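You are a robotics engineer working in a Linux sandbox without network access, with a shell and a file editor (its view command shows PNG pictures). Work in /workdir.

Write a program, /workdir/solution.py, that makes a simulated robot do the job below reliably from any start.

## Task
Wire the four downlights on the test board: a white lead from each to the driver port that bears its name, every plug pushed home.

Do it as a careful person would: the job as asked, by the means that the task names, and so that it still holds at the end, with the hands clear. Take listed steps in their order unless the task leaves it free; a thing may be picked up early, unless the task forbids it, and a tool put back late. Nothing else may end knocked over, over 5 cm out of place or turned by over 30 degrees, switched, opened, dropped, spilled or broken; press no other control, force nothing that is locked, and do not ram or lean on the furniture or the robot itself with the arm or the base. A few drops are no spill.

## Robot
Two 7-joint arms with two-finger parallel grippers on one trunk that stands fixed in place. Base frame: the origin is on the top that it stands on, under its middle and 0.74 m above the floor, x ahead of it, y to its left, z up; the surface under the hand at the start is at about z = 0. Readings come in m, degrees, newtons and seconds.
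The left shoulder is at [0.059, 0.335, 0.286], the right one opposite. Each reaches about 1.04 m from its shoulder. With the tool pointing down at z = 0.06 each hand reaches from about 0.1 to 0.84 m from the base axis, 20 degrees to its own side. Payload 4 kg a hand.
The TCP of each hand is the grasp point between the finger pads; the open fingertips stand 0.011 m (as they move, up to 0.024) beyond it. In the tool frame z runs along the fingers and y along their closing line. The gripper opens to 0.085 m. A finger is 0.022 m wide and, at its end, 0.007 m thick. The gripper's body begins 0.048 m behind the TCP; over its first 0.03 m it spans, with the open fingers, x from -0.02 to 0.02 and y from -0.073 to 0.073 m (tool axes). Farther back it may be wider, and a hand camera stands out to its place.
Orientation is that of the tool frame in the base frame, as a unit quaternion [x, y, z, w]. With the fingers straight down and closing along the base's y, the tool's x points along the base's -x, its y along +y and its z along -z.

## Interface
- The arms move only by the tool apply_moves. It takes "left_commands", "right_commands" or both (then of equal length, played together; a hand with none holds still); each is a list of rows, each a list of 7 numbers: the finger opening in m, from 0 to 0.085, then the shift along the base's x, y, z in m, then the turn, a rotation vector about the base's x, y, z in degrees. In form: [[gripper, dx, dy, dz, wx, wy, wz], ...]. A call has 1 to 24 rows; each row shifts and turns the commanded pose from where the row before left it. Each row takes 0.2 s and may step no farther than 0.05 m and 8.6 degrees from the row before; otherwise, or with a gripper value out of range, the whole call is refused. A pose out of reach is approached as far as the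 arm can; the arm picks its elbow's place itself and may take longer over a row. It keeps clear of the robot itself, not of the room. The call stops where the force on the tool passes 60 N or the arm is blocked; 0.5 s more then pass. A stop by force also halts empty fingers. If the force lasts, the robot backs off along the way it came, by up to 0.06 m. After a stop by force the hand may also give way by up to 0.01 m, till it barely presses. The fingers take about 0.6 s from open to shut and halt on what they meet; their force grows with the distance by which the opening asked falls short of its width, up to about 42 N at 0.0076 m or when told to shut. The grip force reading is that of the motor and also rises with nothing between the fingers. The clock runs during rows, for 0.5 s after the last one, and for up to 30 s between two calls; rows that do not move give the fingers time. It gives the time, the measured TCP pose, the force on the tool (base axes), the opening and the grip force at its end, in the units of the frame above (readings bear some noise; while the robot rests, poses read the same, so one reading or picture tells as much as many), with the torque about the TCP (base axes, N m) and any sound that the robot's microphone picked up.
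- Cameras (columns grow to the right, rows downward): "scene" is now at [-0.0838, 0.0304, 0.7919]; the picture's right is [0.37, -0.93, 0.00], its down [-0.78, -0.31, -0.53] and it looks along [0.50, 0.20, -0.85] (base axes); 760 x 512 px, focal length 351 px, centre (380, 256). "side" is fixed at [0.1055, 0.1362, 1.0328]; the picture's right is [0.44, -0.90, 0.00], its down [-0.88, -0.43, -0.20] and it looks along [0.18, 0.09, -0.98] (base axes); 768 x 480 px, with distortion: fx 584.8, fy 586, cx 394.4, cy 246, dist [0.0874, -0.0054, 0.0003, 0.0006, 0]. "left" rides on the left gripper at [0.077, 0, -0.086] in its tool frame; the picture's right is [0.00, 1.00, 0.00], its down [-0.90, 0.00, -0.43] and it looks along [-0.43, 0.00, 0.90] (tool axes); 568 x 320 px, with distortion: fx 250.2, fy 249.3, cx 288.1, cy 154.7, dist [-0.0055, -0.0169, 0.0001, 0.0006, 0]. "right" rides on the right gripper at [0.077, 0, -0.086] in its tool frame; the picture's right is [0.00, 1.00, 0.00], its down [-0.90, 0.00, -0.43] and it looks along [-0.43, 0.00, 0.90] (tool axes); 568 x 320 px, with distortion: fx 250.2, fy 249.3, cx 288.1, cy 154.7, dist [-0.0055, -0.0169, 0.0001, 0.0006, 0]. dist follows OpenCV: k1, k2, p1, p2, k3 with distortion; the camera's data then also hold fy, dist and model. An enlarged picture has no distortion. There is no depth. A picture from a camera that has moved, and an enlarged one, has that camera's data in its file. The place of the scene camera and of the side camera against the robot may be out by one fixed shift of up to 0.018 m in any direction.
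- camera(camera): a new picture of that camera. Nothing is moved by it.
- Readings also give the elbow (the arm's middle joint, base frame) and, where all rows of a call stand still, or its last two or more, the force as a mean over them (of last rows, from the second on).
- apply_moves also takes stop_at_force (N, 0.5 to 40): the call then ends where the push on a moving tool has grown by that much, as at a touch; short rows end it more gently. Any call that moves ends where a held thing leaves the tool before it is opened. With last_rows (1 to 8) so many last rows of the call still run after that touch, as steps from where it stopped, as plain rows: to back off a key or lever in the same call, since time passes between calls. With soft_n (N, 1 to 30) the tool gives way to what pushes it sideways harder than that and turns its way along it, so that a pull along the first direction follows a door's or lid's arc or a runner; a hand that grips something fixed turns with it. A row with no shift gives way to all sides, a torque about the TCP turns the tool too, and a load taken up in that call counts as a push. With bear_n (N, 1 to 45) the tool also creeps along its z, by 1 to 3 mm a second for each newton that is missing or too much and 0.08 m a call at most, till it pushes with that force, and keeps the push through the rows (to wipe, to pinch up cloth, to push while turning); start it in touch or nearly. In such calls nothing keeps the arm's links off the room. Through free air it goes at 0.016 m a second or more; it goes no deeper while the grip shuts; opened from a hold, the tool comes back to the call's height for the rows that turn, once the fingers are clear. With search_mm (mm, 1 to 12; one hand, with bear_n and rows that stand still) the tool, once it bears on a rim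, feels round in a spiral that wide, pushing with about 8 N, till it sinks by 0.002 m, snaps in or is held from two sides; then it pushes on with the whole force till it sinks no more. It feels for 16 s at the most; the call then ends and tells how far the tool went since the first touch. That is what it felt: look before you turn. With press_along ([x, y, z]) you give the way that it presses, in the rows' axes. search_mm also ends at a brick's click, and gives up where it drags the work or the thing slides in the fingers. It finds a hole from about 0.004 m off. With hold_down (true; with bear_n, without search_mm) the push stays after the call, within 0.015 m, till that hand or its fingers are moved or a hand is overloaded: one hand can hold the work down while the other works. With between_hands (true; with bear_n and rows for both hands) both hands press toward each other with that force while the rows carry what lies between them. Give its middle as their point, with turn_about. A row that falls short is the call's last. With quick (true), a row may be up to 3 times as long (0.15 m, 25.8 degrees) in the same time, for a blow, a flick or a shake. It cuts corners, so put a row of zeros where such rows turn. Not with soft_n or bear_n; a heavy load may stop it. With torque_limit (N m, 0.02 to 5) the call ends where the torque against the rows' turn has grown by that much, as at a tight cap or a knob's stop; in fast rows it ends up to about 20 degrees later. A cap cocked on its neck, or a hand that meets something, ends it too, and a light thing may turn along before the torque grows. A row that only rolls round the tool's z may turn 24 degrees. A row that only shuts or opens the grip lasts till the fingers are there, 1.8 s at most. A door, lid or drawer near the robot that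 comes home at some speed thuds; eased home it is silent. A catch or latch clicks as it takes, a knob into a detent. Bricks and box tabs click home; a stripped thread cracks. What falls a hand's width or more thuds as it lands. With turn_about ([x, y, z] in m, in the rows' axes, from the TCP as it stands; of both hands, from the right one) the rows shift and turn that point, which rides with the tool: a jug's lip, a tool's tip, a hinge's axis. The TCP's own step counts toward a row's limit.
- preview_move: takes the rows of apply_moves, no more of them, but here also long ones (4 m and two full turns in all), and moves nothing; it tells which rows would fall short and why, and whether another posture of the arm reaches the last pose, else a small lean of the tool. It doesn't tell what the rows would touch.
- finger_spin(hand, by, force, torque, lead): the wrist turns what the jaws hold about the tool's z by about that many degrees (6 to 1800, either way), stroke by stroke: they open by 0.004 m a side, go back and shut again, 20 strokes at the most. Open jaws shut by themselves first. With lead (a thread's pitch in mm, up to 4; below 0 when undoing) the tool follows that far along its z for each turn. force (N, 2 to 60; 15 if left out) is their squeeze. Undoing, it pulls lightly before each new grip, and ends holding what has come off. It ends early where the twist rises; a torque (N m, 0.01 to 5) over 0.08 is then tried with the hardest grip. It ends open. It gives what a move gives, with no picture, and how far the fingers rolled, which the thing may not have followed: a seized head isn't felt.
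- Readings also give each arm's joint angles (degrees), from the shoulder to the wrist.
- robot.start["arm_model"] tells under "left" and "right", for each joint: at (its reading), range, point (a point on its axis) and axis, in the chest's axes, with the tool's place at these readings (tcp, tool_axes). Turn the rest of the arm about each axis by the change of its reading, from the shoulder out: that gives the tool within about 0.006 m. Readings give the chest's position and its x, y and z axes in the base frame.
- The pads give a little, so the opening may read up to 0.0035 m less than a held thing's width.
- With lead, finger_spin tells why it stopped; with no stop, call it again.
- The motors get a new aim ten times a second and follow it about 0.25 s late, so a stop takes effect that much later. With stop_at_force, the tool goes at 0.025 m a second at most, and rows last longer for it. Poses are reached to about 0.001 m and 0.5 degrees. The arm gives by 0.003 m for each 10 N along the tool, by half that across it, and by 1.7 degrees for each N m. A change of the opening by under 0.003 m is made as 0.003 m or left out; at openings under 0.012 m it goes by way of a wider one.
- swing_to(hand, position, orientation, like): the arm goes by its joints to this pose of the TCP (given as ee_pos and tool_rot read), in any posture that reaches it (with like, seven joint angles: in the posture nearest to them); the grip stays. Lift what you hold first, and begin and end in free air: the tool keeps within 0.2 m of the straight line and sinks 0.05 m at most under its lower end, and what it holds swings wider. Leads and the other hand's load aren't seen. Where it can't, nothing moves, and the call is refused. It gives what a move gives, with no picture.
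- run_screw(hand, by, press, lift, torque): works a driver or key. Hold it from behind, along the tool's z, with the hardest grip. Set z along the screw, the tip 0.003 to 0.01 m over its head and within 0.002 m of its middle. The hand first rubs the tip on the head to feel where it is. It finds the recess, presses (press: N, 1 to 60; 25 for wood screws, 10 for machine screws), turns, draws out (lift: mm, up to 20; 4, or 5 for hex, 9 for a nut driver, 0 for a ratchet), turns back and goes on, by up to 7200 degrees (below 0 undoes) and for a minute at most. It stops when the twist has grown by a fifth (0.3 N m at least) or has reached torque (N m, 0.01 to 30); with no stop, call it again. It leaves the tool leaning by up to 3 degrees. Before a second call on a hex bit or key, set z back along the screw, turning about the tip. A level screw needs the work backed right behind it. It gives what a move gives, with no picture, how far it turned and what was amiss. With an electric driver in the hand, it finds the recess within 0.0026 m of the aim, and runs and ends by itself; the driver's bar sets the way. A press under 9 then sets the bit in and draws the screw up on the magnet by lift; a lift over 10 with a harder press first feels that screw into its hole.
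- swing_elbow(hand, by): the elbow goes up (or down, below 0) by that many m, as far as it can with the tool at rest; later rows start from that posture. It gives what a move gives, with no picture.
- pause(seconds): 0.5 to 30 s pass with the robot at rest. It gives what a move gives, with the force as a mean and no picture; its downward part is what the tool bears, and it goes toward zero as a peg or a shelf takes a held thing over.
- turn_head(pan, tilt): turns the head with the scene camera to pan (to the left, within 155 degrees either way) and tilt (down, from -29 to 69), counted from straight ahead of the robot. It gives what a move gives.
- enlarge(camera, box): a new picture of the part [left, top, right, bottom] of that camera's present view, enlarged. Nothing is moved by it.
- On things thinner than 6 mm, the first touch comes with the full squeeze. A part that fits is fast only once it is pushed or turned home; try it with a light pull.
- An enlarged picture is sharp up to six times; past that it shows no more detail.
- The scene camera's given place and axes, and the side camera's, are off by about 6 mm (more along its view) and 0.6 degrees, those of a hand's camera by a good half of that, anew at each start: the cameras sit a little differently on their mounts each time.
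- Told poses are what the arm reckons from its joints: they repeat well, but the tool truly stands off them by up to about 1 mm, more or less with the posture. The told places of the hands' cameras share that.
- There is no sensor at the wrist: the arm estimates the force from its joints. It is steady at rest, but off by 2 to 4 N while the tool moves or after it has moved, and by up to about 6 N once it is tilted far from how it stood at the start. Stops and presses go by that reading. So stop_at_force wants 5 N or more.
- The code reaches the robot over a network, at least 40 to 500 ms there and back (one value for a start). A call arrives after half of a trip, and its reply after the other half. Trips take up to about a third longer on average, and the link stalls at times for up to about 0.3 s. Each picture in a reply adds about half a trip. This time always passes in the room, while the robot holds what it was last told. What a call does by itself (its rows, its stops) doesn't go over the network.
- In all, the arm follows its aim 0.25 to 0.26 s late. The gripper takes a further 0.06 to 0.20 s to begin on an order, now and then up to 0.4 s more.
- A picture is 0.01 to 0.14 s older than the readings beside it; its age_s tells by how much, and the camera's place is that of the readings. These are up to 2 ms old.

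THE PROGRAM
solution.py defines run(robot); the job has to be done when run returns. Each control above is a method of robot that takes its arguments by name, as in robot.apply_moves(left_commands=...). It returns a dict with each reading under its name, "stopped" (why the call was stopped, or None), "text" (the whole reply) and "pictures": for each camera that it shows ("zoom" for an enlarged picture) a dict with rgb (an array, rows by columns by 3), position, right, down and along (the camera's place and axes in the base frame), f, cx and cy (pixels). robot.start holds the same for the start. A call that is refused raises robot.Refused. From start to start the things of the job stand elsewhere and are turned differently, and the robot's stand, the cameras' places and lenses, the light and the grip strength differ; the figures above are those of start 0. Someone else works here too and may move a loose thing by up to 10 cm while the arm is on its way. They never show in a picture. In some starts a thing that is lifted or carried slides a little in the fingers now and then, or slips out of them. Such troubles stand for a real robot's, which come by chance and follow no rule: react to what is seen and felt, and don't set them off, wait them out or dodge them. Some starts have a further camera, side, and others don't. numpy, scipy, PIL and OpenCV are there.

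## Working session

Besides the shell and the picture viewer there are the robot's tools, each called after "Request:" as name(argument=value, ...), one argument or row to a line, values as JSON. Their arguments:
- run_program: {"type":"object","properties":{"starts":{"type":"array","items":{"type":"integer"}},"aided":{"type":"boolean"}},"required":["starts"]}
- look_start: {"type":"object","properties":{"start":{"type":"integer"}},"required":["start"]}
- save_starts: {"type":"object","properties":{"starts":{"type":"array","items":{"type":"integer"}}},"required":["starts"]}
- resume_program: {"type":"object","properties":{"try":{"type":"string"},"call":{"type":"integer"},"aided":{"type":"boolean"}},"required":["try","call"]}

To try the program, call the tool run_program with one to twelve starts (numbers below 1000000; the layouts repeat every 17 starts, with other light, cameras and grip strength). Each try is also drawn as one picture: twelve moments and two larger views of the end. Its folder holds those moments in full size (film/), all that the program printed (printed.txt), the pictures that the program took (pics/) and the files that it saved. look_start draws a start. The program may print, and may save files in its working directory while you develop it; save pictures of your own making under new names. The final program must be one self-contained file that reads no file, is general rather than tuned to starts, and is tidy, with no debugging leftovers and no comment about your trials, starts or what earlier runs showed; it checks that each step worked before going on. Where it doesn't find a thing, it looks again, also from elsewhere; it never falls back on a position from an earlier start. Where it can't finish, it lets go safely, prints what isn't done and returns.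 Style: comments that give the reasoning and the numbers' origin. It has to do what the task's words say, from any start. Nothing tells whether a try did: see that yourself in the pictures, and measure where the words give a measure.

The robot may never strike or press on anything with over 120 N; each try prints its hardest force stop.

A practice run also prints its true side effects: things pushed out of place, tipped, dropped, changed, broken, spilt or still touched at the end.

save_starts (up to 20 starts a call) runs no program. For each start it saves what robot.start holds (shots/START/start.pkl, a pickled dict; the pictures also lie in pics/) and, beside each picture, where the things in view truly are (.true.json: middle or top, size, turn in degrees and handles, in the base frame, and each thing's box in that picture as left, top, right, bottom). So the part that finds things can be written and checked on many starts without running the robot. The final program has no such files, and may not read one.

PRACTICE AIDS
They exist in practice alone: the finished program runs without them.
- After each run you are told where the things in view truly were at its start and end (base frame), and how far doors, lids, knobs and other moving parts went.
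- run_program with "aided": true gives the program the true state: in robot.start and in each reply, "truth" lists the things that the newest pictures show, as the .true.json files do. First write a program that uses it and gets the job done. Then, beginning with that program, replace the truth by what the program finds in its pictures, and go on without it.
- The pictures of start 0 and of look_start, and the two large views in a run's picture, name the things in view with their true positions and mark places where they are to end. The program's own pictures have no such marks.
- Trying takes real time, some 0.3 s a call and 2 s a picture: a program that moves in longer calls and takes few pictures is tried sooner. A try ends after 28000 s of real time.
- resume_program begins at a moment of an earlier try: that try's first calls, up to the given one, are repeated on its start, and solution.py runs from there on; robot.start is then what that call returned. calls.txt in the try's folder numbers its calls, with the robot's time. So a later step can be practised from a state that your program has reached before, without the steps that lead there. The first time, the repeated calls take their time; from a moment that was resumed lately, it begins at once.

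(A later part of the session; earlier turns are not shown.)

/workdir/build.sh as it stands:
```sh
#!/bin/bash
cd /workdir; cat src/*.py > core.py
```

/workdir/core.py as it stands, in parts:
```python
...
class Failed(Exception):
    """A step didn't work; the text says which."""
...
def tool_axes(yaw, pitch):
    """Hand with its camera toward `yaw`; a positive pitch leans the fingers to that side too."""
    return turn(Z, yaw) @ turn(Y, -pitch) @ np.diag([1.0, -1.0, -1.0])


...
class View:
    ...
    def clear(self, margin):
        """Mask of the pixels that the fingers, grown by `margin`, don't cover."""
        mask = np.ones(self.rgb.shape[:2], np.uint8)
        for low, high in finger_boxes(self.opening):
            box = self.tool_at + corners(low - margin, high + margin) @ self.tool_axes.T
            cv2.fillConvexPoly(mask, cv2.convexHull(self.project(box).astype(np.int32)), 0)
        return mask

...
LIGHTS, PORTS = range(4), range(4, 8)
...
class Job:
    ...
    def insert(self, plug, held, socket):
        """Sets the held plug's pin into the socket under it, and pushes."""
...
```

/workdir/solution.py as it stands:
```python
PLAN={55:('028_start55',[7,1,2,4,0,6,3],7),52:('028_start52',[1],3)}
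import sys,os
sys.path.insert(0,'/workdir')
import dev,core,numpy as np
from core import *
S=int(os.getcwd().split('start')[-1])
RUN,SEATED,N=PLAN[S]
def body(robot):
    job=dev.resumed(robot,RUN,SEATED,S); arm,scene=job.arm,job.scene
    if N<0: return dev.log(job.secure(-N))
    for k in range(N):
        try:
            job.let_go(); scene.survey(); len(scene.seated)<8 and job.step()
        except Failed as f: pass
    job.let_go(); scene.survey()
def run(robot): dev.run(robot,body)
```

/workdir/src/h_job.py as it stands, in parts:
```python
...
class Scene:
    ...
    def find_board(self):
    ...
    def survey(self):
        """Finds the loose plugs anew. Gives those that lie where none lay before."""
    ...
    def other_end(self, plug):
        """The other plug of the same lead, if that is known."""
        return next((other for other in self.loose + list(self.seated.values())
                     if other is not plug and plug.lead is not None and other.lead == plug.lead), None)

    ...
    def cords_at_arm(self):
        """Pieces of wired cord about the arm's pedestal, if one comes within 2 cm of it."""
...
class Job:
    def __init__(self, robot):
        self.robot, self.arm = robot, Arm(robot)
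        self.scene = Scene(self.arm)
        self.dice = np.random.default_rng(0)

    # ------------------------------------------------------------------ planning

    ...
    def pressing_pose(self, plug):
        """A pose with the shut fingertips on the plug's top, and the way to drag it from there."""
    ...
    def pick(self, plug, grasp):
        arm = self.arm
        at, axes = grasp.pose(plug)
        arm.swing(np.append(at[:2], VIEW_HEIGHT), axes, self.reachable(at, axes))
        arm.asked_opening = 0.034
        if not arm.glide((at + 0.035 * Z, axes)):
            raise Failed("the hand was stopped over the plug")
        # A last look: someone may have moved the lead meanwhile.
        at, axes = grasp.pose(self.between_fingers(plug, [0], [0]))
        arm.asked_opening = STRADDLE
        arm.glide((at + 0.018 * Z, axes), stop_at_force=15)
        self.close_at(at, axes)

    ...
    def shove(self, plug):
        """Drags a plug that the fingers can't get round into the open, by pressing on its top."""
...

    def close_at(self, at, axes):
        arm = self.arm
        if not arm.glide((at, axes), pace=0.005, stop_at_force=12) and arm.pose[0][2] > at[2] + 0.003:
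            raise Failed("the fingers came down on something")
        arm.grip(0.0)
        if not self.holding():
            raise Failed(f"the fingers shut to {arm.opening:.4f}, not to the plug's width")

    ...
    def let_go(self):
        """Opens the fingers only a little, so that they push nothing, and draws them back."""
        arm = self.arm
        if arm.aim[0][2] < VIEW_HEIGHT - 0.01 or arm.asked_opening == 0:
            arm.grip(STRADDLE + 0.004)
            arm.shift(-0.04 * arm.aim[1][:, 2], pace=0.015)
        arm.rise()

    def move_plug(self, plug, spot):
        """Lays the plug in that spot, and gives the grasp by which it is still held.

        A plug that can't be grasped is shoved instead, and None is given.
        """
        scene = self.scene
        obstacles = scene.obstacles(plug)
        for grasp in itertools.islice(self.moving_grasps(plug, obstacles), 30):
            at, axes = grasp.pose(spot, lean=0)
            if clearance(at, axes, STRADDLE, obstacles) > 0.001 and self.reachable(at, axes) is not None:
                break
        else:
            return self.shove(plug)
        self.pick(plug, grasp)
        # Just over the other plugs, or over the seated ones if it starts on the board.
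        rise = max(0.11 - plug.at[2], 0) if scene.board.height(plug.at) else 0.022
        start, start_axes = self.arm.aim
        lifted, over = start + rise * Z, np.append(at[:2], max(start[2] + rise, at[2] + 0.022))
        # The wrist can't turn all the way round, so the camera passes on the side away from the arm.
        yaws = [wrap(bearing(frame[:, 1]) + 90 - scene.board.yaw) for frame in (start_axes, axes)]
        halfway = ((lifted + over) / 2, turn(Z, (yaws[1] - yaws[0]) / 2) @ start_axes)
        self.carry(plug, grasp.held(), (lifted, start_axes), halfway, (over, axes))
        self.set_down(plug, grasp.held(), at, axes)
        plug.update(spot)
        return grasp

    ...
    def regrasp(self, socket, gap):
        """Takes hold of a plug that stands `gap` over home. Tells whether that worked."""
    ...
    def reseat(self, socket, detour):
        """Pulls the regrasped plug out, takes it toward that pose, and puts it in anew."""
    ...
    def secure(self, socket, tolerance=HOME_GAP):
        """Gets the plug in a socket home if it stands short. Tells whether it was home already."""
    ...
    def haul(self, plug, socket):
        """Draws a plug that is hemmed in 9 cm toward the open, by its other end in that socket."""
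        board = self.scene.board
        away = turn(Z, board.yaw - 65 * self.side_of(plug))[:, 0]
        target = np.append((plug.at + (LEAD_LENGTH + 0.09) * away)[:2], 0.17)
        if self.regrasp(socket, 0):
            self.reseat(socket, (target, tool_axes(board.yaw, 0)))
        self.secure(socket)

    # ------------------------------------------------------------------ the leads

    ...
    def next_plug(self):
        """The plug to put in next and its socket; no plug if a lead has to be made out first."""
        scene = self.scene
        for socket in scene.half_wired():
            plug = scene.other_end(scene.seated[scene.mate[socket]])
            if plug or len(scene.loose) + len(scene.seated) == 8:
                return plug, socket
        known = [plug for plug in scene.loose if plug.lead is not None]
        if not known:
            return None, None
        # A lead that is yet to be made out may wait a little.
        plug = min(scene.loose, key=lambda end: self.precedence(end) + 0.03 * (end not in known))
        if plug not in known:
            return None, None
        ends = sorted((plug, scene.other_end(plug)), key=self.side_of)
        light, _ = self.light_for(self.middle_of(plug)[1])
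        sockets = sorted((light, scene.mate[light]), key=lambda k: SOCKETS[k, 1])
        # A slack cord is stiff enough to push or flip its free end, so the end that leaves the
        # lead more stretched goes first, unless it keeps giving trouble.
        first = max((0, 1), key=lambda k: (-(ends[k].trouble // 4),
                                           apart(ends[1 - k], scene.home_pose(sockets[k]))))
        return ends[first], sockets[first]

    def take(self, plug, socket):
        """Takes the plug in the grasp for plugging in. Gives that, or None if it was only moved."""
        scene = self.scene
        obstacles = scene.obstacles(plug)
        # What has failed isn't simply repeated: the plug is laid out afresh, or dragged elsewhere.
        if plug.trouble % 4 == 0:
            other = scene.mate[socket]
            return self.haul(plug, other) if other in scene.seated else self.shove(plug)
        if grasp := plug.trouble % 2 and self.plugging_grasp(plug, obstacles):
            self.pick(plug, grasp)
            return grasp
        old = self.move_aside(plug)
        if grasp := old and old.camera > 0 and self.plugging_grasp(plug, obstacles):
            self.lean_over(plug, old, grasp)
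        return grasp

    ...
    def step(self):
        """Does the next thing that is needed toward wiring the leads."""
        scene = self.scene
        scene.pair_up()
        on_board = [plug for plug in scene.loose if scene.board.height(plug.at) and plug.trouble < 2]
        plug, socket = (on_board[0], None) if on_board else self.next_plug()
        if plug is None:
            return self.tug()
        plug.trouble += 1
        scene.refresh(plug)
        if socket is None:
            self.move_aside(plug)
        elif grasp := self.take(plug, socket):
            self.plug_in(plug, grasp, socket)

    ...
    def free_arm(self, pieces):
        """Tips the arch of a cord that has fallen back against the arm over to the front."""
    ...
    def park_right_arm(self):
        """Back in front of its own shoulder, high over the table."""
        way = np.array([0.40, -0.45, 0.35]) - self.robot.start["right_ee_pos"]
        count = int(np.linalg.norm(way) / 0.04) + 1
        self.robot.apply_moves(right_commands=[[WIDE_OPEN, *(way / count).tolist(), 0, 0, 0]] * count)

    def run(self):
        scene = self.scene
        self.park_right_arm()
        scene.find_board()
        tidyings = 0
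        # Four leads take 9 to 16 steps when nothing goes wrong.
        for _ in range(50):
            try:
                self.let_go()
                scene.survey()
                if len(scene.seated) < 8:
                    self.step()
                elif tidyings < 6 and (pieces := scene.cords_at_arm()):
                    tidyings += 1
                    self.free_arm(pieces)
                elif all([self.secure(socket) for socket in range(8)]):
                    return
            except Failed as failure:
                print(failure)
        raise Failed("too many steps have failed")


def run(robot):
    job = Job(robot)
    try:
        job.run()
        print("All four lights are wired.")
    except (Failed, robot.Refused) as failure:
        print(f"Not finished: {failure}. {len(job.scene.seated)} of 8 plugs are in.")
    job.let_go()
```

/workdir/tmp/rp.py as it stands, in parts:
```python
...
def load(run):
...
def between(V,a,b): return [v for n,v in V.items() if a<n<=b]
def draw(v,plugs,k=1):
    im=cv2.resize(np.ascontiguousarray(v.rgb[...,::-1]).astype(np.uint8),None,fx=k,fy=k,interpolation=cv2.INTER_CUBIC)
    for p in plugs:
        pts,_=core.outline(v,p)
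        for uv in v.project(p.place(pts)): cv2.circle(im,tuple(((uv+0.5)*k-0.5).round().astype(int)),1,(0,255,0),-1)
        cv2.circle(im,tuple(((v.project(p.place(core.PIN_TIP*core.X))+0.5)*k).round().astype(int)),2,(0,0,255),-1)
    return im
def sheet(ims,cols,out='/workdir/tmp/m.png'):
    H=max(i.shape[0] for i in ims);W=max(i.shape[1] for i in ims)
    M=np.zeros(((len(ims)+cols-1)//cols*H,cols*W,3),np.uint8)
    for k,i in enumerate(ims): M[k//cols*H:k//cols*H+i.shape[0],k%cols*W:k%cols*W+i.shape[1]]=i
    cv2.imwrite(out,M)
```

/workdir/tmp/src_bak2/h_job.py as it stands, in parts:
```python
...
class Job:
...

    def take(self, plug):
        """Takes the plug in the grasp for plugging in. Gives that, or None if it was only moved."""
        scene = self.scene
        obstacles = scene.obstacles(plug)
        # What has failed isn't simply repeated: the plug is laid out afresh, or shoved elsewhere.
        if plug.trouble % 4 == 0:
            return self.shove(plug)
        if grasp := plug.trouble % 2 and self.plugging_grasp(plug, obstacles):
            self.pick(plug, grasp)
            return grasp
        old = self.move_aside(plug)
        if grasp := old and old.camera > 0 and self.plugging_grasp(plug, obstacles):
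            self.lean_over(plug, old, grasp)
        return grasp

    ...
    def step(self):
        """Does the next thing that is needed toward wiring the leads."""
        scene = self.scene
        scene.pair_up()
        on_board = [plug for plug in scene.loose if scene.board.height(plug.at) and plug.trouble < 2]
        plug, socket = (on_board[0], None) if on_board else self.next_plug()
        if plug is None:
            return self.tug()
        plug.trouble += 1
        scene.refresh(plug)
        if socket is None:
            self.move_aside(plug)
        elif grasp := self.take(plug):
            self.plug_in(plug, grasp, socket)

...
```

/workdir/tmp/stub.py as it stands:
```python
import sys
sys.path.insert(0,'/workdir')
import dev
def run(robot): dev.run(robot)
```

```bash
cd /workdir && python - <<'E'
s=open('src/h_job.py').read()
s=s.replace('''        self.dice = np.random.default_rng(0)
''','''        self.dice = np.random.default_rng(0)
        self.shoved_at = []
''')
s=s.replace('''        arm = self.arm
        at, axes, way = self.pressing_pose(plug)
''','''        arm = self.arm
        self.shoved_at.append(plug.at)
        at, axes, way = self.pressing_pose(plug)
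''')
s=s.replace('''    def close_at(''','''    def hemmed_in(self, plug):
        """Whether the plug has stayed where it was when it was shoved."""
        return any(np.linalg.norm(plug.at - at) < 0.012 for at in self.shoved_at)

    def dislodge(self, plug):
        """Gets a plug into the open without grasping it."""
        for socket, seated in self.scene.seated.items():
            if seated is self.scene.other_end(plug) and self.hemmed_in(plug):
                return self.haul(plug, socket)
        return self.shove(plug)

    def close_at(''')
s=s.replace('''        A plug that can't be grasped is shoved instead, and None is given.''','''        A plug that can't be grasped is dislodged instead, and None is given.''')
s=s.replace('''        else:
            return self.shove(plug)
        self.pick(plug, grasp)''','''        else:
            return self.dislodge(plug)
        self.pick(plug, grasp)''')
s=s.replace('''            other = scene.mate[socket]
            return self.haul(plug, other) if other in scene.seated else self.shove(plug)
''','''            return self.dislodge(plug)
''')
s=s.replace("def take(self, plug, socket):","def take(self, plug):").replace("self.take(plug, socket):","self.take(plug):")
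s=s.replace('''        # lead more stretched goes first, unless it keeps giving trouble.
        first = max((0, 1), key=lambda k: (-(ends[k].trouble // 4),''','''        # lead more stretched goes first, if it can be got at.
        first = max((0, 1), key=lambda k: (not self.hemmed_in(ends[k]),''')
s=s.replace('''        if self.regrasp(socket, 0):
            self.reseat(socket, (target, tool_axes(board.yaw, 0)))
        self.secure(socket)
''','''        if self.regrasp(socket, 0):
            self.reseat(socket, (target, tool_axes(board.yaw, 0)))
        self.secure(socket)
        self.shoved_at.clear()
''')
a=s.index('    def run(self):')
s=s[:a]+'''    def run(self):
        scene = self.scene
        self.park_right_arm()
        scene.find_board()
        tidyings = 0
        # Four leads take 9 to 16 steps when nothing goes wrong.
        for _ in range(50):
            try:
                self.let_go()
                scene.survey()
                if len(scene.seated) < 8:
                    self.step()
                    continue
                pieces = scene.cords_at_arm()
                if pieces and tidyings < 6:
                    tidyings += 1
                    self.free_arm(pieces)
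                elif all([self.secure(socket) for socket in range(8)]):
                    break
            except Failed as failure:
                print(f"Trying again: {failure}.")
        else:
            raise Failed("too many steps have failed")
        if pieces:
            raise Failed("a cord still lies against the arm")

    def lights_left(self):
        """The lights that lack a plug at either end, counted from the board's right end."""
        scene = self.scene
        return [k + 1 for k in LIGHTS if k not in scene.seated or scene.mate[k] not in scene.seated]


def run(robot):
    job = Job(robot)
    try:
        job.run()
        print("All four lights are wired.")
    except (Failed, robot.Refused) as failure:
        print(f"Not finished: {failure}. Unwired lights, counted from the right: "
              f"{job.lights_left() or 'none'}.")
    job.let_go()
'''
open('src/h_job.py','w').write(s)
E
./build.sh; cp tmp/stub.py solution.py; python -c "import core"
```

```text
(no output)
```

Request:
run_program(
  starts=[62,63,64,65,66,67,34,35,36,37,71,72],
  aided=true,
)

```text
start 62: the program ran to its end; ended at 862 s after 557 calls; force stops 0; side effects: none; picture: runs/032_start62/film.png
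truly, at the start (base frame, m): light lead middle [0.423, 0.29, 0.003]; lead plug middle [0.416, 0.035, 0.007], turned 40.0 degrees; lead plug middle [0.429, 0.546, 0.007], turned 75.0 degrees; light lead middle [0.3, 0.161, 0.004]; lead plug middle [0.32, -0.093, 0.007], turned 22.0 degrees; lead plug middle [0.283, 0.414, 0.007], turned 97.0 degrees; light lead middle [0.296, 0.332, 0.003]; lead plug middle [0.277, 0.078, 0.007], turned 87.0 degrees; lead plug middle [0.317, 0.586, 0.007], turned -6.0 degrees; light lead middle [0.298, 0.234, 0.004]; lead plug middle [0.29, -0.02, 0.007], turned 167.0 degrees; lead plug middle [0.324, 0.488, 0.009], turned -5.0 degrees
truly, at the end (base frame, m): light lead middle [0.221, 0.377, 0.087]; lead plug middle [0.214, 0.238, 0.059], turned 180.0 degrees; lead plug middle [0.231, 0.55, 0.055], turned 1.0 degrees; light lead middle [0.161, 0.134, 0.123]; lead plug middle [0.23, -0.03, 0.055], turned 178.0 degrees; lead plug middle [0.214, 0.283, 0.059], turned 0.0 degrees; light lead middle [0.218, 0.319, 0.082]; lead plug middle [0.214, 0.191, 0.059], turned 179.0 degrees; lead plug middle [0.23, 0.43, 0.055], turned 0.0 degrees; light lead middle [0.225, 0.233, 0.066]; lead plug middle [0.23, 0.09, 0.055], turned 179.0 degrees; lead plug middle [0.213, 0.329, 0.059], turned 1.0 degrees; drain trap middle [0.305, -0.405, 0.029], turned 0.0 degrees
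All four lights are wired.

start 63: the program ran to its end; ended at 924 s after 573 calls; force stops 0; side effects: none; picture: runs/032_start63/film.png
truly, at the start (base frame, m): light lead middle [0.408, 0.406, 0.003]; lead plug middle [0.416, 0.15, 0.007], turned 43.0 degrees; lead plug middle [0.399, 0.662, 0.007], turned 78.0 degrees; light lead middle [0.345, 0.171, 0.003]; lead plug middle [0.319, -0.084, 0.007], turned 45.0 degrees; lead plug middle [0.374, 0.425, 0.007], turned 107.0 degrees; light lead middle [0.307, 0.404, 0.013]; lead plug middle [0.227, 0.173, 0.051], turned -126.0 degrees; lead plug middle [0.314, 0.655, 0.007], turned -34.0 degrees; light lead middle [0.324, 0.211, 0.003]; lead plug middle [0.373, -0.038, 0.007], turned 128.0 degrees; lead plug middle [0.293, 0.464, 0.007], turned 102.0 degrees
truly, at the end (base frame, m): light lead middle [0.204, 0.148, 0.112]; lead plug middle [0.231, -0.03, 0.055], turned 178.0 degrees; lead plug middle [0.214, 0.283, 0.059], turned 0.0 degrees; light lead middle [0.256, 0.29, 0.05]; lead plug middle [0.213, 0.191, 0.059], turned 178.0 degrees; lead plug middle [0.23, 0.43, 0.055], turned 1.0 degrees; light lead middle [0.217, 0.413, 0.099]; lead plug middle [0.214, 0.237, 0.059], turned 179.0 degrees; lead plug middle [0.231, 0.55, 0.055], turned 0.0 degrees; light lead middle [0.149, 0.187, 0.126]; lead plug middle [0.23, 0.09, 0.055], turned 179.0 degrees; lead plug middle [0.213, 0.329, 0.059], turned -1.0 degrees; drain trap middle [0.305, -0.405, 0.029], turned 0.0 degrees
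All four lights are wired.

start 64: the program ran to its end; ended at 777 s after 471 calls; force stops 0; side effects: none; picture: runs/032_start64/film.png
truly, at the start (base frame, m): light lead middle [0.418, 0.392, 0.003]; lead plug middle [0.424, 0.136, 0.007], turned 43.0 degrees; lead plug middle [0.411, 0.648, 0.007], turned 78.0 degrees; light lead middle [0.395, 0.168, 0.003]; lead plug middle [0.411, -0.087, 0.007], turned 25.0 degrees; lead plug middle [0.378, 0.423, 0.007], turned 153.0 degrees; light lead middle [0.338, 0.277, 0.004]; lead plug middle [0.333, 0.022, 0.007], turned 87.0 degrees; lead plug middle [0.334, 0.532, 0.007], turned 113.0 degrees; light lead middle [0.328, 0.213, 0.003]; lead plug middle [0.348, -0.041, 0.007], turned 115.0 degrees; lead plug middle [0.314, 0.467, 0.007], turned 119.0 degrees
truly, at the end (base frame, m): light lead middle [0.219, 0.374, 0.088]; lead plug middle [0.214, 0.237, 0.059], turned 179.0 degrees; lead plug middle [0.231, 0.55, 0.055], turned 1.0 degrees; light lead middle [0.157, 0.133, 0.105]; lead plug middle [0.23, -0.03, 0.055], turned 178.0 degrees; lead plug middle [0.214, 0.283, 0.059], turned 0.0 degrees; light lead middle [0.205, 0.289, 0.084]; lead plug middle [0.214, 0.191, 0.059], turned 179.0 degrees; lead plug middle [0.23, 0.43, 0.055], turned 0.0 degrees; light lead middle [0.216, 0.223, 0.071]; lead plug middle [0.23, 0.09, 0.055], turned -179.0 degrees; lead plug middle [0.213, 0.329, 0.058], turned 0.0 degrees; drain trap middle [0.305, -0.405, 0.029], turned 0.0 degrees
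All four lights are wired.

start 65: the program ran to its end; ended at 1303 s after 614 calls; force stops 0; side effects: light lead4 is still touched; picture: runs/032_start65/film.png
truly, at the start (base frame, m): light lead middle [0.431, 0.336, 0.003]; lead plug middle [0.43, 0.08, 0.007], turned 41.0 degrees; lead plug middle [0.432, 0.592, 0.007], turned 76.0 degrees; light lead middle [0.359, 0.154, 0.003]; lead plug middle [0.321, -0.099, 0.007], turned 23.0 degrees; lead plug middle [0.401, 0.405, 0.007], turned -98.0 degrees; light lead middle [0.295, 0.372, 0.007]; lead plug middle [0.359, 0.129, 0.007], turned 103.0 degrees; lead plug middle [0.286, 0.622, 0.007], turned -41.0 degrees; light lead middle [0.317, 0.332, 0.003]; lead plug middle [0.306, 0.082, 0.007], turned 174.0 degrees; lead plug middle [0.324, 0.579, 0.007], turned 57.0 degrees
truly, at the end (base frame, m): light lead middle [0.234, 0.379, 0.081]; lead plug middle [0.214, 0.237, 0.059], turned -180.0 degrees; lead plug middle [0.231, 0.55, 0.055], turned 2.0 degrees; light lead middle [0.219, 0.144, 0.091]; lead plug middle [0.231, -0.03, 0.055], turned 179.0 degrees; lead plug middle [0.214, 0.283, 0.059], turned 0.0 degrees; light lead middle [0.164, 0.223, 0.076]; lead plug middle [0.23, 0.09, 0.055], turned -178.0 degrees; lead plug middle [0.214, 0.329, 0.059], turned -1.0 degrees; light lead middle [0.152, 0.302, 0.059]; lead plug middle [0.213, 0.191, 0.059], turned -177.0 degrees; lead plug middle [0.23, 0.43, 0.055], turned -1.0 degrees; drain trap middle [0.305, -0.405, 0.029], turned 0.0 degrees
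Trying again: a cord that lies against the arm is out of reach.
Trying again: a cord that lies against the arm is out of reach.
Not finished: a cord still lies against the arm. Unwired lights, counted from the right: none.

start 66: the program ran to its end; ended at 2973 s after 1991 calls; force stops 0; side effects: none; picture: runs/032_start66/film.png
truly, at the start (base frame, m): light lead middle [0.305, 0.402, 0.003]; lead plug middle [0.321, 0.147, 0.007], turned 65.0 degrees; lead plug middle [0.289, 0.657, 0.007], turned 86.0 degrees; light lead middle [0.393, 0.131, 0.003]; lead plug middle [0.401, -0.124, 0.007], turned 23.0 degrees; lead plug middle [0.386, 0.387, 0.007], turned 151.0 degrees; light lead middle [0.351, 0.271, 0.003]; lead plug middle [0.352, 0.015, 0.007], turned 12.0 degrees; lead plug middle [0.349, 0.527, 0.007], turned 172.0 degrees; light lead middle [0.335, 0.197, 0.003]; lead plug middle [0.339, -0.059, 0.007], turned -46.0 degrees; lead plug middle [0.33, 0.453, 0.007], turned -170.0 degrees
truly, at the end (base frame, m): light lead middle [0.239, 0.426, 0.054]; lead plug middle [0.213, 0.238, 0.059], turned 89.0 degrees; lead plug middle [0.23, 0.55, 0.054], turned -2.0 degrees; light lead middle [0.219, 0.138, 0.072]; lead plug middle [0.23, -0.03, 0.055], turned 180.0 degrees; lead plug middle [0.213, 0.283, 0.059], turned 0.0 degrees; light lead middle [0.289, 0.279, 0.098]; lead plug middle [0.213, 0.191, 0.059], turned -177.0 degrees; lead plug middle [0.23, 0.43, 0.055], turned -2.0 degrees; light lead middle [0.157, 0.185, 0.077]; lead plug middle [0.23, 0.09, 0.055], turned 180.0 degrees; lead plug middle [0.213, 0.329, 0.058], turned -180.0 degrees; drain trap middle [0.305, -0.405, 0.029], turned 0.0 degrees
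Trying again: the hand was stopped with the plug in it.
Trying again: the plug doesn't stand in its socket.
Trying again: there is no room to get at the plug.
Trying again: there is no room to get at the plug.
Trying again: there is no room to get at the plug.
Trying again: there is no room to get at the plug.
Trying again: the arm can't get there (it found no way there; nothing moved).
Trying again: the plug is no longer where it was.
Trying again: the plug is no longer where it was.
Trying again: the fingers shut to 0.0167, not to the plug's width.
Trying again: the plug is no longer where it was.
Trying again: the plug is no longer where it was.
All four lights are wired.

start 67: the program ran to its end; ended at 1009 s after 507 calls; force stops 0; side effects: none; picture: runs/032_start67/film.png
truly, at the start (base frame, m): light lead middle [0.414, 0.251, 0.003]; lead plug middle [0.413, -0.004, 0.007], turned 41.0 degrees; lead plug middle [0.414, 0.507, 0.007], turned 76.0 degrees; light lead middle [0.38, 0.227, 0.003]; lead plug middle [0.379, -0.028, 0.007], turned 21.0 degrees; lead plug middle [0.38, 0.483, 0.007], turned 150.0 degrees; light lead middle [0.354, 0.354, 0.003]; lead plug middle [0.355, 0.098, 0.007], turned 21.0 degrees; lead plug middle [0.354, 0.609, 0.007], turned 159.0 degrees; light lead middle [0.296, 0.337, 0.003]; lead plug middle [0.295, 0.081, 0.007], turned 61.0 degrees; lead plug middle [0.297, 0.593, 0.007], turned 135.0 degrees
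truly, at the end (base frame, m): light lead middle [0.276, 0.143, 0.107]; lead plug middle [0.23, -0.03, 0.055], turned -179.0 degrees; lead plug middle [0.214, 0.283, 0.059], turned 0.0 degrees; light lead middle [0.273, 0.248, 0.115]; lead plug middle [0.23, 0.09, 0.055], turned 178.0 degrees; lead plug middle [0.213, 0.329, 0.059], turned 0.0 degrees; light lead middle [0.277, 0.381, 0.109]; lead plug middle [0.214, 0.237, 0.059], turned -178.0 degrees; lead plug middle [0.23, 0.55, 0.055], turned 1.0 degrees; light lead middle [0.299, 0.321, 0.107]; lead plug middle [0.213, 0.191, 0.058], turned 180.0 degrees; lead plug middle [0.23, 0.43, 0.055], turned -1.0 degrees; drain trap middle [0.305, -0.405, 0.029], turned 0.0 degrees
All four lights are wired.

start 34: the program ran to its end; ended at 1039 s after 694 calls; force stops 0; side effects: none; picture: runs/032_start34/film.png
truly, at the start (base frame, m): light lead middle [0.401, 0.381, 0.003]; lead plug middle [0.439, 0.128, 0.007], turned 50.0 degrees; lead plug middle [0.362, 0.634, 0.007], turned 85.0 degrees; light lead middle [0.335, 0.174, 0.004]; lead plug middle [0.384, -0.076, 0.007], turned 23.0 degrees; lead plug middle [0.283, 0.424, 0.007], turned 103.0 degrees; light lead middle [0.296, 0.299, 0.004]; lead plug middle [0.285, 0.047, 0.007], turned 86.0 degrees; lead plug middle [0.334, 0.549, 0.007], turned 95.0 degrees; light lead middle [0.3, 0.292, 0.003]; lead plug middle [0.327, 0.044, 0.007], turned 73.0 degrees; lead plug middle [0.299, 0.545, 0.007], turned 110.0 degrees
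truly, at the end (base frame, m): light lead middle [0.243, 0.387, 0.065]; lead plug middle [0.213, 0.237, 0.059], turned 179.0 degrees; lead plug middle [0.23, 0.55, 0.055], turned 0.0 degrees; light lead middle [0.236, 0.137, 0.08]; lead plug middle [0.231, -0.03, 0.055], turned 178.0 degrees; lead plug middle [0.214, 0.283, 0.059], turned 1.0 degrees; light lead middle [0.222, 0.189, 0.056]; lead plug middle [0.23, 0.09, 0.054], turned 180.0 degrees; lead plug middle [0.213, 0.328, 0.059], turned 2.0 degrees; light lead middle [0.23, 0.274, 0.06]; lead plug middle [0.213, 0.19, 0.06], turned -180.0 degrees; lead plug middle [0.23, 0.43, 0.055], turned 2.0 degrees; drain trap middle [0.305, -0.405, 0.029], turned 0.0 degrees
Trying again: the fingers shut to 0.0000, not to the plug's width.
Trying again: the fingers shut to 0.0000, not to the plug's width.
All four lights are wired.

start 35: the program ran to its end; ended at 853 s after 468 calls; force stops 0; side effects: none; picture: runs/032_start35/film.png
truly, at the start (base frame, m): light lead middle [0.407, 0.373, 0.003]; lead plug middle [0.406, 0.135, 0.007], turned 131.0 degrees; lead plug middle [0.371, 0.617, 0.007], turned 149.0 degrees; light lead middle [0.392, 0.262, 0.003]; lead plug middle [0.379, 0.008, 0.007], turned 47.0 degrees; lead plug middle [0.403, 0.515, 0.007], turned 88.0 degrees; light lead middle [0.335, 0.308, 0.003]; lead plug middle [0.346, 0.052, 0.007], turned 23.0 degrees; lead plug middle [0.324, 0.563, 0.007], turned 161.0 degrees; light lead middle [0.302, 0.224, 0.003]; lead plug middle [0.292, -0.032, 0.007], turned 59.0 degrees; lead plug middle [0.312, 0.48, 0.007], turned 133.0 degrees
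truly, at the end (base frame, m): light lead middle [0.22, 0.376, 0.087]; lead plug middle [0.213, 0.237, 0.058], turned 180.0 degrees; lead plug middle [0.23, 0.55, 0.055], turned 0.0 degrees; light lead middle [0.22, 0.144, 0.09]; lead plug middle [0.231, -0.03, 0.055], turned 179.0 degrees; lead plug middle [0.214, 0.283, 0.059], turned 0.0 degrees; light lead middle [0.296, 0.283, 0.099]; lead plug middle [0.214, 0.191, 0.059], turned -179.0 degrees; lead plug middle [0.23, 0.43, 0.055], turned 1.0 degrees; light lead middle [0.288, 0.225, 0.096]; lead plug middle [0.23, 0.09, 0.055], turned 179.0 degrees; lead plug middle [0.214, 0.329, 0.059], turned 0.0 degrees; drain trap middle [0.305, -0.405, 0.029], turned 0.0 degrees
All four lights are wired.

start 36: the program ran to its end; ended at 886 s after 465 calls; force stops 0; side effects: none; picture: runs/032_start36/film.png
truly, at the start (base frame, m): light lead middle [0.434, 0.26, 0.003]; lead plug middle [0.435, 0.004, 0.007], turned 41.0 degrees; lead plug middle [0.432, 0.515, 0.007], turned 77.0 degrees; light lead middle [0.317, 0.136, 0.003]; lead plug middle [0.317, -0.119, 0.007], turned 174.0 degrees; lead plug middle [0.311, 0.392, 0.008], turned 2.0 degrees; light lead middle [0.331, 0.325, 0.003]; lead plug middle [0.314, 0.069, 0.008], turned -5.0 degrees; lead plug middle [0.339, 0.58, 0.007], turned -173.0 degrees; light lead middle [0.299, 0.239, 0.003]; lead plug middle [0.295, -0.017, 0.007], turned -85.0 degrees; lead plug middle [0.304, 0.495, 0.007], turned -90.0 degrees
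truly, at the end (base frame, m): light lead middle [0.225, 0.377, 0.089]; lead plug middle [0.214, 0.237, 0.059], turned -178.0 degrees; lead plug middle [0.23, 0.55, 0.055], turned 1.0 degrees; light lead middle [0.234, 0.149, 0.149]; lead plug middle [0.23, -0.03, 0.055], turned 178.0 degrees; lead plug middle [0.213, 0.283, 0.059], turned 0.0 degrees; light lead middle [0.196, 0.336, 0.084]; lead plug middle [0.213, 0.191, 0.059], turned 180.0 degrees; lead plug middle [0.23, 0.43, 0.055], turned 0.0 degrees; light lead middle [0.274, 0.216, 0.144]; lead plug middle [0.23, 0.09, 0.054], turned -179.0 degrees; lead plug middle [0.214, 0.329, 0.059], turned 1.0 degrees; drain trap middle [0.305, -0.405, 0.029], turned 0.0 degrees
All four lights are wired.

start 37: the program ran to its end; ended at 1308 s after 640 calls; force stops 0; side effects: none; picture: runs/032_start37/film.png
truly, at the start (base frame, m): light lead middle [0.423, 0.413, 0.003]; lead plug middle [0.421, 0.157, 0.007], turned 41.0 degrees; lead plug middle [0.425, 0.668, 0.007], turned 76.0 degrees; light lead middle [0.346, 0.21, 0.003]; lead plug middle [0.322, -0.04, 0.007], turned 37.0 degrees; lead plug middle [0.393, 0.456, 0.007], turned -39.0 degrees; light lead middle [0.361, 0.319, 0.003]; lead plug middle [0.369, 0.064, 0.007], turned -174.0 degrees; lead plug middle [0.35, 0.574, 0.007], turned 137.0 degrees; light lead middle [0.299, 0.318, 0.003]; lead plug middle [0.3, 0.063, 0.007], turned 68.0 degrees; lead plug middle [0.299, 0.574, 0.007], turned 143.0 degrees
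truly, at the end (base frame, m): light lead middle [0.278, 0.191, 0.1]; lead plug middle [0.23, 0.02, 0.055], turned 178.0 degrees; lead plug middle [0.214, 0.333, 0.059], turned 1.0 degrees; light lead middle [0.261, 0.254, 0.042]; lead plug middle [0.23, 0.14, 0.055], turned 178.0 degrees; lead plug middle [0.213, 0.378, 0.059], turned 2.0 degrees; light lead middle [0.224, 0.426, 0.07]; lead plug middle [0.213, 0.287, 0.058], turned 91.0 degrees; lead plug middle [0.23, 0.6, 0.055], turned 94.0 degrees; light lead middle [0.298, 0.377, 0.105]; lead plug middle [0.213, 0.241, 0.058], turned 179.0 degrees; lead plug middle [0.23, 0.48, 0.055], turned -3.0 degrees; drain trap middle [0.305, -0.355, 0.029], turned 0.0 degrees
Trying again: the plug slipped out of the fingers.
Trying again: the plug slipped out of the fingers.
All four lights are wired.

start 71: the program ran to its end; ended at 1144 s after 598 calls; force stops 3, the hardest at 68 N; side effects: none; picture: runs/032_start71/film.png
truly, at the start (base frame, m): light lead middle [0.423, 0.413, 0.003]; lead plug middle [0.421, 0.157, 0.007], turned 41.0 degrees; lead plug middle [0.425, 0.668, 0.007], turned 76.0 degrees; light lead middle [0.346, 0.21, 0.003]; lead plug middle [0.322, -0.04, 0.007], turned 37.0 degrees; lead plug middle [0.393, 0.456, 0.007], turned -39.0 degrees; light lead middle [0.361, 0.319, 0.003]; lead plug middle [0.369, 0.064, 0.007], turned -174.0 degrees; lead plug middle [0.35, 0.574, 0.007], turned 137.0 degrees; light lead middle [0.299, 0.318, 0.003]; lead plug middle [0.3, 0.063, 0.007], turned 68.0 degrees; lead plug middle [0.299, 0.574, 0.007], turned 143.0 degrees
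truly, at the end (base frame, m): light lead middle [0.242, 0.432, 0.074]; lead plug middle [0.213, 0.287, 0.058], turned 180.0 degrees; lead plug middle [0.23, 0.599, 0.055], turned 2.0 degrees; light lead middle [0.274, 0.194, 0.096]; lead plug middle [0.23, 0.02, 0.055], turned 179.0 degrees; lead plug middle [0.213, 0.333, 0.058], turned 1.0 degrees; light lead middle [0.249, 0.284, 0.058]; lead plug middle [0.23, 0.14, 0.055], turned 180.0 degrees; lead plug middle [0.213, 0.379, 0.059], turned 3.0 degrees; light lead middle [0.309, 0.366, 0.086]; lead plug middle [0.213, 0.241, 0.059], turned 179.0 degrees; lead plug middle [0.23, 0.48, 0.054], turned -1.0 degrees; drain trap middle [0.305, -0.355, 0.029], turned 0.0 degrees
All four lights are wired.

start 72: the program ran to its end; ended at 3449 s after 1708 calls; force stops 9, the hardest at 70 N; side effects: none; picture: runs/032_start72/film.png
truly, at the start (base frame, m): light lead middle [0.418, 0.263, 0.003]; lead plug middle [0.41, 0.008, 0.007], turned 87.0 degrees; lead plug middle [0.424, 0.519, 0.007], turned -59.0 degrees; light lead middle [0.401, 0.172, 0.003]; lead plug middle [0.42, -0.082, 0.007], turned -59.0 degrees; lead plug middle [0.368, 0.425, 0.007], turned 98.0 degrees; light lead middle [0.363, 0.257, 0.003]; lead plug middle [0.342, 0.002, 0.007], turned -54.0 degrees; lead plug middle [0.383, 0.511, 0.007], turned 153.0 degrees; light lead middle [0.306, 0.156, 0.003]; lead plug middle [0.293, -0.099, 0.007], turned 58.0 degrees; lead plug middle [0.319, 0.412, 0.007], turned 132.0 degrees
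truly, at the end (base frame, m): light lead middle [0.321, 0.522, 0.028]; lead plug middle [0.397, 0.457, 0.009], turned -77.0 degrees; lead plug middle [0.231, 0.55, 0.055], turned 1.0 degrees; light lead middle [0.265, 0.159, 0.055]; lead plug middle [0.23, -0.029, 0.055], turned 178.0 degrees; lead plug middle [0.213, 0.283, 0.059], turned 5.0 degrees; light lead middle [0.402, 0.422, -0.009]; lead plug middle [0.494, 0.413, -0.202], turned -94.0 degrees; lead plug middle [0.231, 0.43, 0.056], turned 6.0 degrees; light lead middle [0.148, 0.185, 0.121]; lead plug middle [0.23, 0.09, 0.055], turned 180.0 degrees; lead plug middle [0.213, 0.329, 0.059], turned 1.0 degrees; drain trap middle [0.305, -0.405, 0.029], turned 0.0 degrees
Trying again: the plug doesn't lie still.
Trying again: the plug doesn't lie still.
Trying again: the plug doesn't stand in its socket.
Trying again: the fingers shut to 0.0172, not to the plug's width.
Trying again: the hand was stopped with the plug in it.
Trying again: the plug doesn't lie still.
Trying again: the fingers shut to 0.0179, not to the plug's width.
Trying again: the plug doesn't lie still.
Trying again: the fingers shut to 0.0175, not to the plug's width.
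Trying again: the fingers shut to 0.0175, not to the plug's width.
Trying again: the fingers shut to 0.0179, not to the plug's width.
Trying again: the plug doesn't lie still.
Trying again: the hand was stopped with the plug in it.
Trying again: the fingers shut to 0.0179, not to the plug's width.
Trying again: the plug doesn't stand in its socket.
Trying again: the hand was stopped with the plug in it.
Trying again: a plug is no longer where it was.
Trying again: the fingers shut to 0.0175, not to the plug's width.
Trying again: the fingers shut to 0.0185, not to the plug's width.
Trying again: the fingers shut to 0.0185, not to the plug's width.
Trying again: the fingers shut to 0.0185, not to the plug's width.
Trying again: the fingers shut to 0.0179, not to the plug's width.
Trying again: a plug is no longer where it was.
Trying again: the fingers shut to 0.0185, not to the plug's width.
Trying again: the fingers shut to 0.0179, not to the plug's width.
Trying again: the fingers shut to 0.0179, not to the plug's width.
Trying again: the fingers shut to 0.0179, not to the plug's width.
Trying again: the fingers shut to 0.0185, not to the plug's width.
Trying again: the fingers shut to 0.0185, not to the plug's width.
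Trying again: the fingers shut to 0.0185, not to the plug's width.
Trying again: the fingers shut to 0.0185, not to the plug's width.
Not finished: too many steps have failed. Unwired lights, counted from the right: [4].
```

```bash
cd /workdir; python lg.py 032_start72 0 900 | cut -c1-620
```

```text
 |S44 *[?]0.293,-0.099 h-93 *[?]0.421,-0.082 h-94 *[?]0.342,0.002 h-95 *[?]0.411,0.008 h-93 *[?]0.320,0.412 h87 *[?]0.369,0.426 h99 *[?]0.384,0.512 h86 *[?]0.425,0.520 h88
 PICK IN (0.320,0.413 h87) G(t40 c1 l0 f0.001 u0.0005) 7 @80 snap gap-0.7 |S16 *[0]0.290,-0.078 h-94
 mv (0.290,-0.078 h-94) (0.373,-0.039 h-90) @114 t0 c1 l-16 LEAN btw3.2 IN (0.373,-0.042 h-90) 1 @128 snap HAND [-5.6 -0.3 0.5] true-est [-1.2 1.4 0.7] tilt 2 @ 134 gap-0.5 |S12
 PICK IN (0.384,0.512 h85) 2 @168 snap gap-0.9 |S20 *[7]0.352,0.044 h-98
 PICK IN (0.353,0.044 h-98) 4 @212 snap gap-0.2 |S16 *[10]0.303,0.406 h81
 PICK IN (0.422,-0.080 h-90) 0 @252 snap gap-0.6 |S20 *[13]0.372,0.042 h-59 *[12]0.297,0.380 h96
 mv (0.297,0.380 h96) (0.374,0.331 h90) @290 t0 c1 l8 LEAN btw5.8/err[-0.8, -0.8, 7.5] btw6.6/err[-1.2, -2.5, 7.4] btw5.4/err[-0.7, -2.9, 7.4] btw6.3/err[-1.6, -2.2, 7.4] btw6.7/err[-1.6, -2.9, 7.5] btw4.4/err[-1.7, -1.3, 5.4] IN (0.374,0.366 h90) 6 @314 snap HAND [-7.4 -0. -0.2] true-est [1.5 0.7 0.9] tilt 2 @ 320 gap-0.4 |S20 *[14]0.283,0.059 h-90 *[14]0.433,0.538 h60
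 PICK IN (0.433,0.538 h60) G(t40 c1 l0 f0.001 u0.0005) 3 @358 {363 went: [0.0008, 0.0002, -0.0026] z 0.0722} snap gap-1.6 |S16 *[15]0.285,0.119 h-95
 mv (0.286,0.119 h-95 p-15) (0.353,0.171 h-90) @392 t0 c1 l-16 LEAN btw6.2 btw5.8 btw5.2 btw5.1 btw5.3 btw5.2 <FAILED lean_over the plug doesn't lie still @ 414> |S13
 mv (0.349,0.139 h-60) (0.363,0.171 h-90) @434 t-40 c1 LEAN btw10.7/err[-0.9, 4.7, 14.6] btw9.8/err[0.9, 2.5, 11.4] btw7.9/err[1.4, 1.4, 10.5] btw7.9/err[1.6, 1.3, 9.5] btw7.2/err[1.4, 1.5, 9.5] btw9.4/err[0.7, 2.9, 9.6] <FAILED lean_over the plug doesn't lie still @ 456> |S17
 mv (0.365,0.129 h-65 p19) (0.363,0.171 h-90) @480 t0 c1 l-8 LEAN IN (0.363,0.170 h-90) 5 @494 {499 went: [0.0044, -0.0011, -0.0141]  z 0.071} HAND [-8.4 -0.5 -0.7] true-est [0.3 1.4 0.3] tilt 4 @ 500 {504 thud z 0.2505} gapNone <FAILED secure the plug doesn't stand in its socket @ 508> |S16 *[15]0.312,0.273 h122
 shove (0.312,0.273,0.010 h122 p-20) @528 |S17 *[15]0.301,0.275 h137
 mv (0.301,0.275 h137 p-18) (0.353,0.221 h-90) @558 t20 c-1 {570 thud z 0.2506} |S17 *[15]0.316,0.252 h178
 mv (0.316,0.252 h178 p-8) (0.384,0.231 h-90) @591 t20 c-1 <FAILED close_at the fingers shut to 0.0172, not to the plug's width @ 597> |S12
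 mv (0.316,0.252,0.010 h176 p-9) (0.384,0.231 h-90) @616 t20 c1 {623 REACH: row 19 (row 19: joint 6, 7 at its end (1 is at the shoulder); short by 0.002 m and 3.0 degrees) z 0.0538} <FAILED carry the hand was stopped with the plug in it @ 623> {626 REACH: row 3 (row 3: joint 6, 7 at its end (1 is at the shoulder); short by 0.032 m and 0.0 degrees) z 0.1553} {627 REACH: row 1 (row 1: joint 6, 7 at its end (1 is at the shoulder); short by 0.021 m and 0.0 degrees) z 0.1661} |S18 *[15]0.333,0.251 h117
 shove (0.333,0.251 h117 p-9) @648 {652 stopped in row 9: FORCE z 0.0402} {653 stopped in row 4: the force on the tool passed its limit at 60 N (the readings are from after the stop) z 0.0386} |S17 *[15]0.327,0.252 h122
 mv (0.328,0.252 h122) (0.373,0.231 h-90) @678 t0 c1 f0.008 LEAN btw-12.7 btw-12.7 btw-12.8 btw-12.6 btw-12.4 btw-12.7 <FAILED lean_over the plug doesn't lie still @ 701> |S17 *[15]0.355,0.337,0.014 h9
 mv (0.355,0.337,0.011 h9 p-5) (0.404,0.251 h-90) @725 t-20 c1 <FAILED close_at the fingers shut to 0.0179, not to the plug's width @ 731> |S12
 mv (0.355,0.336,0.013 h9 p-6) (0.404,0.251 h-90) @750 t-40 c1 {759 stopped in row 4: FORCE z 0.0318} LEAN btw-12.7 btw-12.5 btw-12.1 btw-12.0 btw-12.6 btw-12.0 <FAILED lean_over the plug doesn't lie still @ 772> |S17 *[15]0.391,0.338 h-5
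 shove (0.391,0.337,0.010 h-5 p-7) @796 {800 stopped in row 9: FORCE z 0.0419} {801 stopped in row 12: the force on the tool passed its limit at 60 N (the readings are from after the stop) z 0.038} |S16
 mv (0.383,0.317 h-16 p-9) (0.423,0.261 h-90) @825 t0 c1 <FAILED close_at the fingers shut to 0.0175, not to the plug's width @ 831> |S12
 mv (0.383,0.317,0.010 h-15 p-10) (0.423,0.261 h-90) @875 t0 c1 f-0.008 <FAILED close_at the fingers shut to 0.0179, not to the plug's width @ 881> |S12
 shove (0.383,0.318 h-14 p-8) @900
```

```bash
cd /workdir && python lg.py 032_start71 | cut -c1-700; echo; python lg.py 032_start65 440 | cut -c1-420
```

```text
TUG mv (0.297,0.575 h90) (0.341,0.661 h90) @74 t0 c1 |S17 *[?]0.301,0.152 h-95 P[(1, 0.511), (2, 0.51), (0, 0.501)] |S12
 mv (0.341,0.541 h71) (0.361,0.521 h90) @259 t0 c1 LEAN IN (0.361,0.522 h90) 7 @273 {278 went: [0.0013, 0.0016, -0.0034] z 0.0782} snap gap0.2 |S12
 free_arm  @475 {488 stopped in row 2: the force on the tool passed its limit at 63 N (the readings are from after the stop) z 0.2061} |S0 {489 stopped: the force on the tool passed its limit at 68 N (the readings are from after the stop) z 0.2231} {490 stopped: the force on the tool passed its limit at 66 N (the readings are from after the stop) z 0.2438} {491 stopped in row 7: the arm was blocked z 0.2447} <pieces 0 [] @ 500> gap0.1 gap0.6 gap2.6 gap-0.0 gap-0.1 gap1.4 gap-0.1 gap-0.1 gap0.1 gap0.1 |S0 <pieces 0 

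 snap gap-0.2 |S0 <pieces 13 [[0.096, 0.28, 0.027], [0.124, 0.321, 0.015]] @ 465>
 free_arm  @465 {468 stopped in row 9: FORCE z 0.0317} |S0 <pieces 11 [[0.125, 0.342, 0.02], [0.094, 0.278, 0.015]] @ 484>
 free_arm  @484 {489 stopped in row 19: FORCE z 0.1284} |S0 <pieces 13 [[0.125, 0.333, 0.017], [0.092, 0.277, 0.017]] @ 507>
 free_arm  @507 |S0 <pieces 12 [[0.125, 0.34, 0.02], [0.096, 0.28, 0.022]] @ 533>
 free_arm  @533 |S0 <pieces 10 [[0.125, 0.34, 0.02], [0.094, 0.278, 0.017]] @ 558>
 free_arm  @558 <FAILED free_arm a cord that lies against the arm is out of reach @ 558> |S0 <pieces 11 [[0.125, 0.34, 0.02], [0.094, 0.278, 0.017]] @ 570>
 free_arm  @570 <FAILED free_arm a cord that lies against the arm is out of reach @ 570> |S0 <pieces 11 [[0.125, 0.34, 0.02], [0.094, 0.278, 0.017]] @ 582> gap0.1 gap-0.3 gap0.0 gap-0.3 gap-0.6 gap-0.0 gap-0.1 gap0.2 <real 1859 calls 614>
```

```bash
cd /workdir && cat > tmp/v3.py <<'E'
"""v3.py run n1 n2 ... : the views with those call numbers (nearest earlier), 3 across"""
import sys; sys.path.insert(0,'/workdir/tmp')
from rp import *
V,b=load(sys.argv[1])
ims=[]
for n in sys.argv[2:]:
    v=between(V,0,int(n))[-1]; im=cv2.resize(draw(v,[]),None,fx=0.75,fy=0.75,interpolation=cv2.INTER_AREA); cv2.putText(im,str(v.n),(3,14),0,0.5,(0,255,255),1); ims.append(im)
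sheet(ims,3)
E
python tmp/v3.py 032_start72 380 382 392 404 414 424 434 446 466 480 492 497 500 508 516
```

```text
(no output)
```

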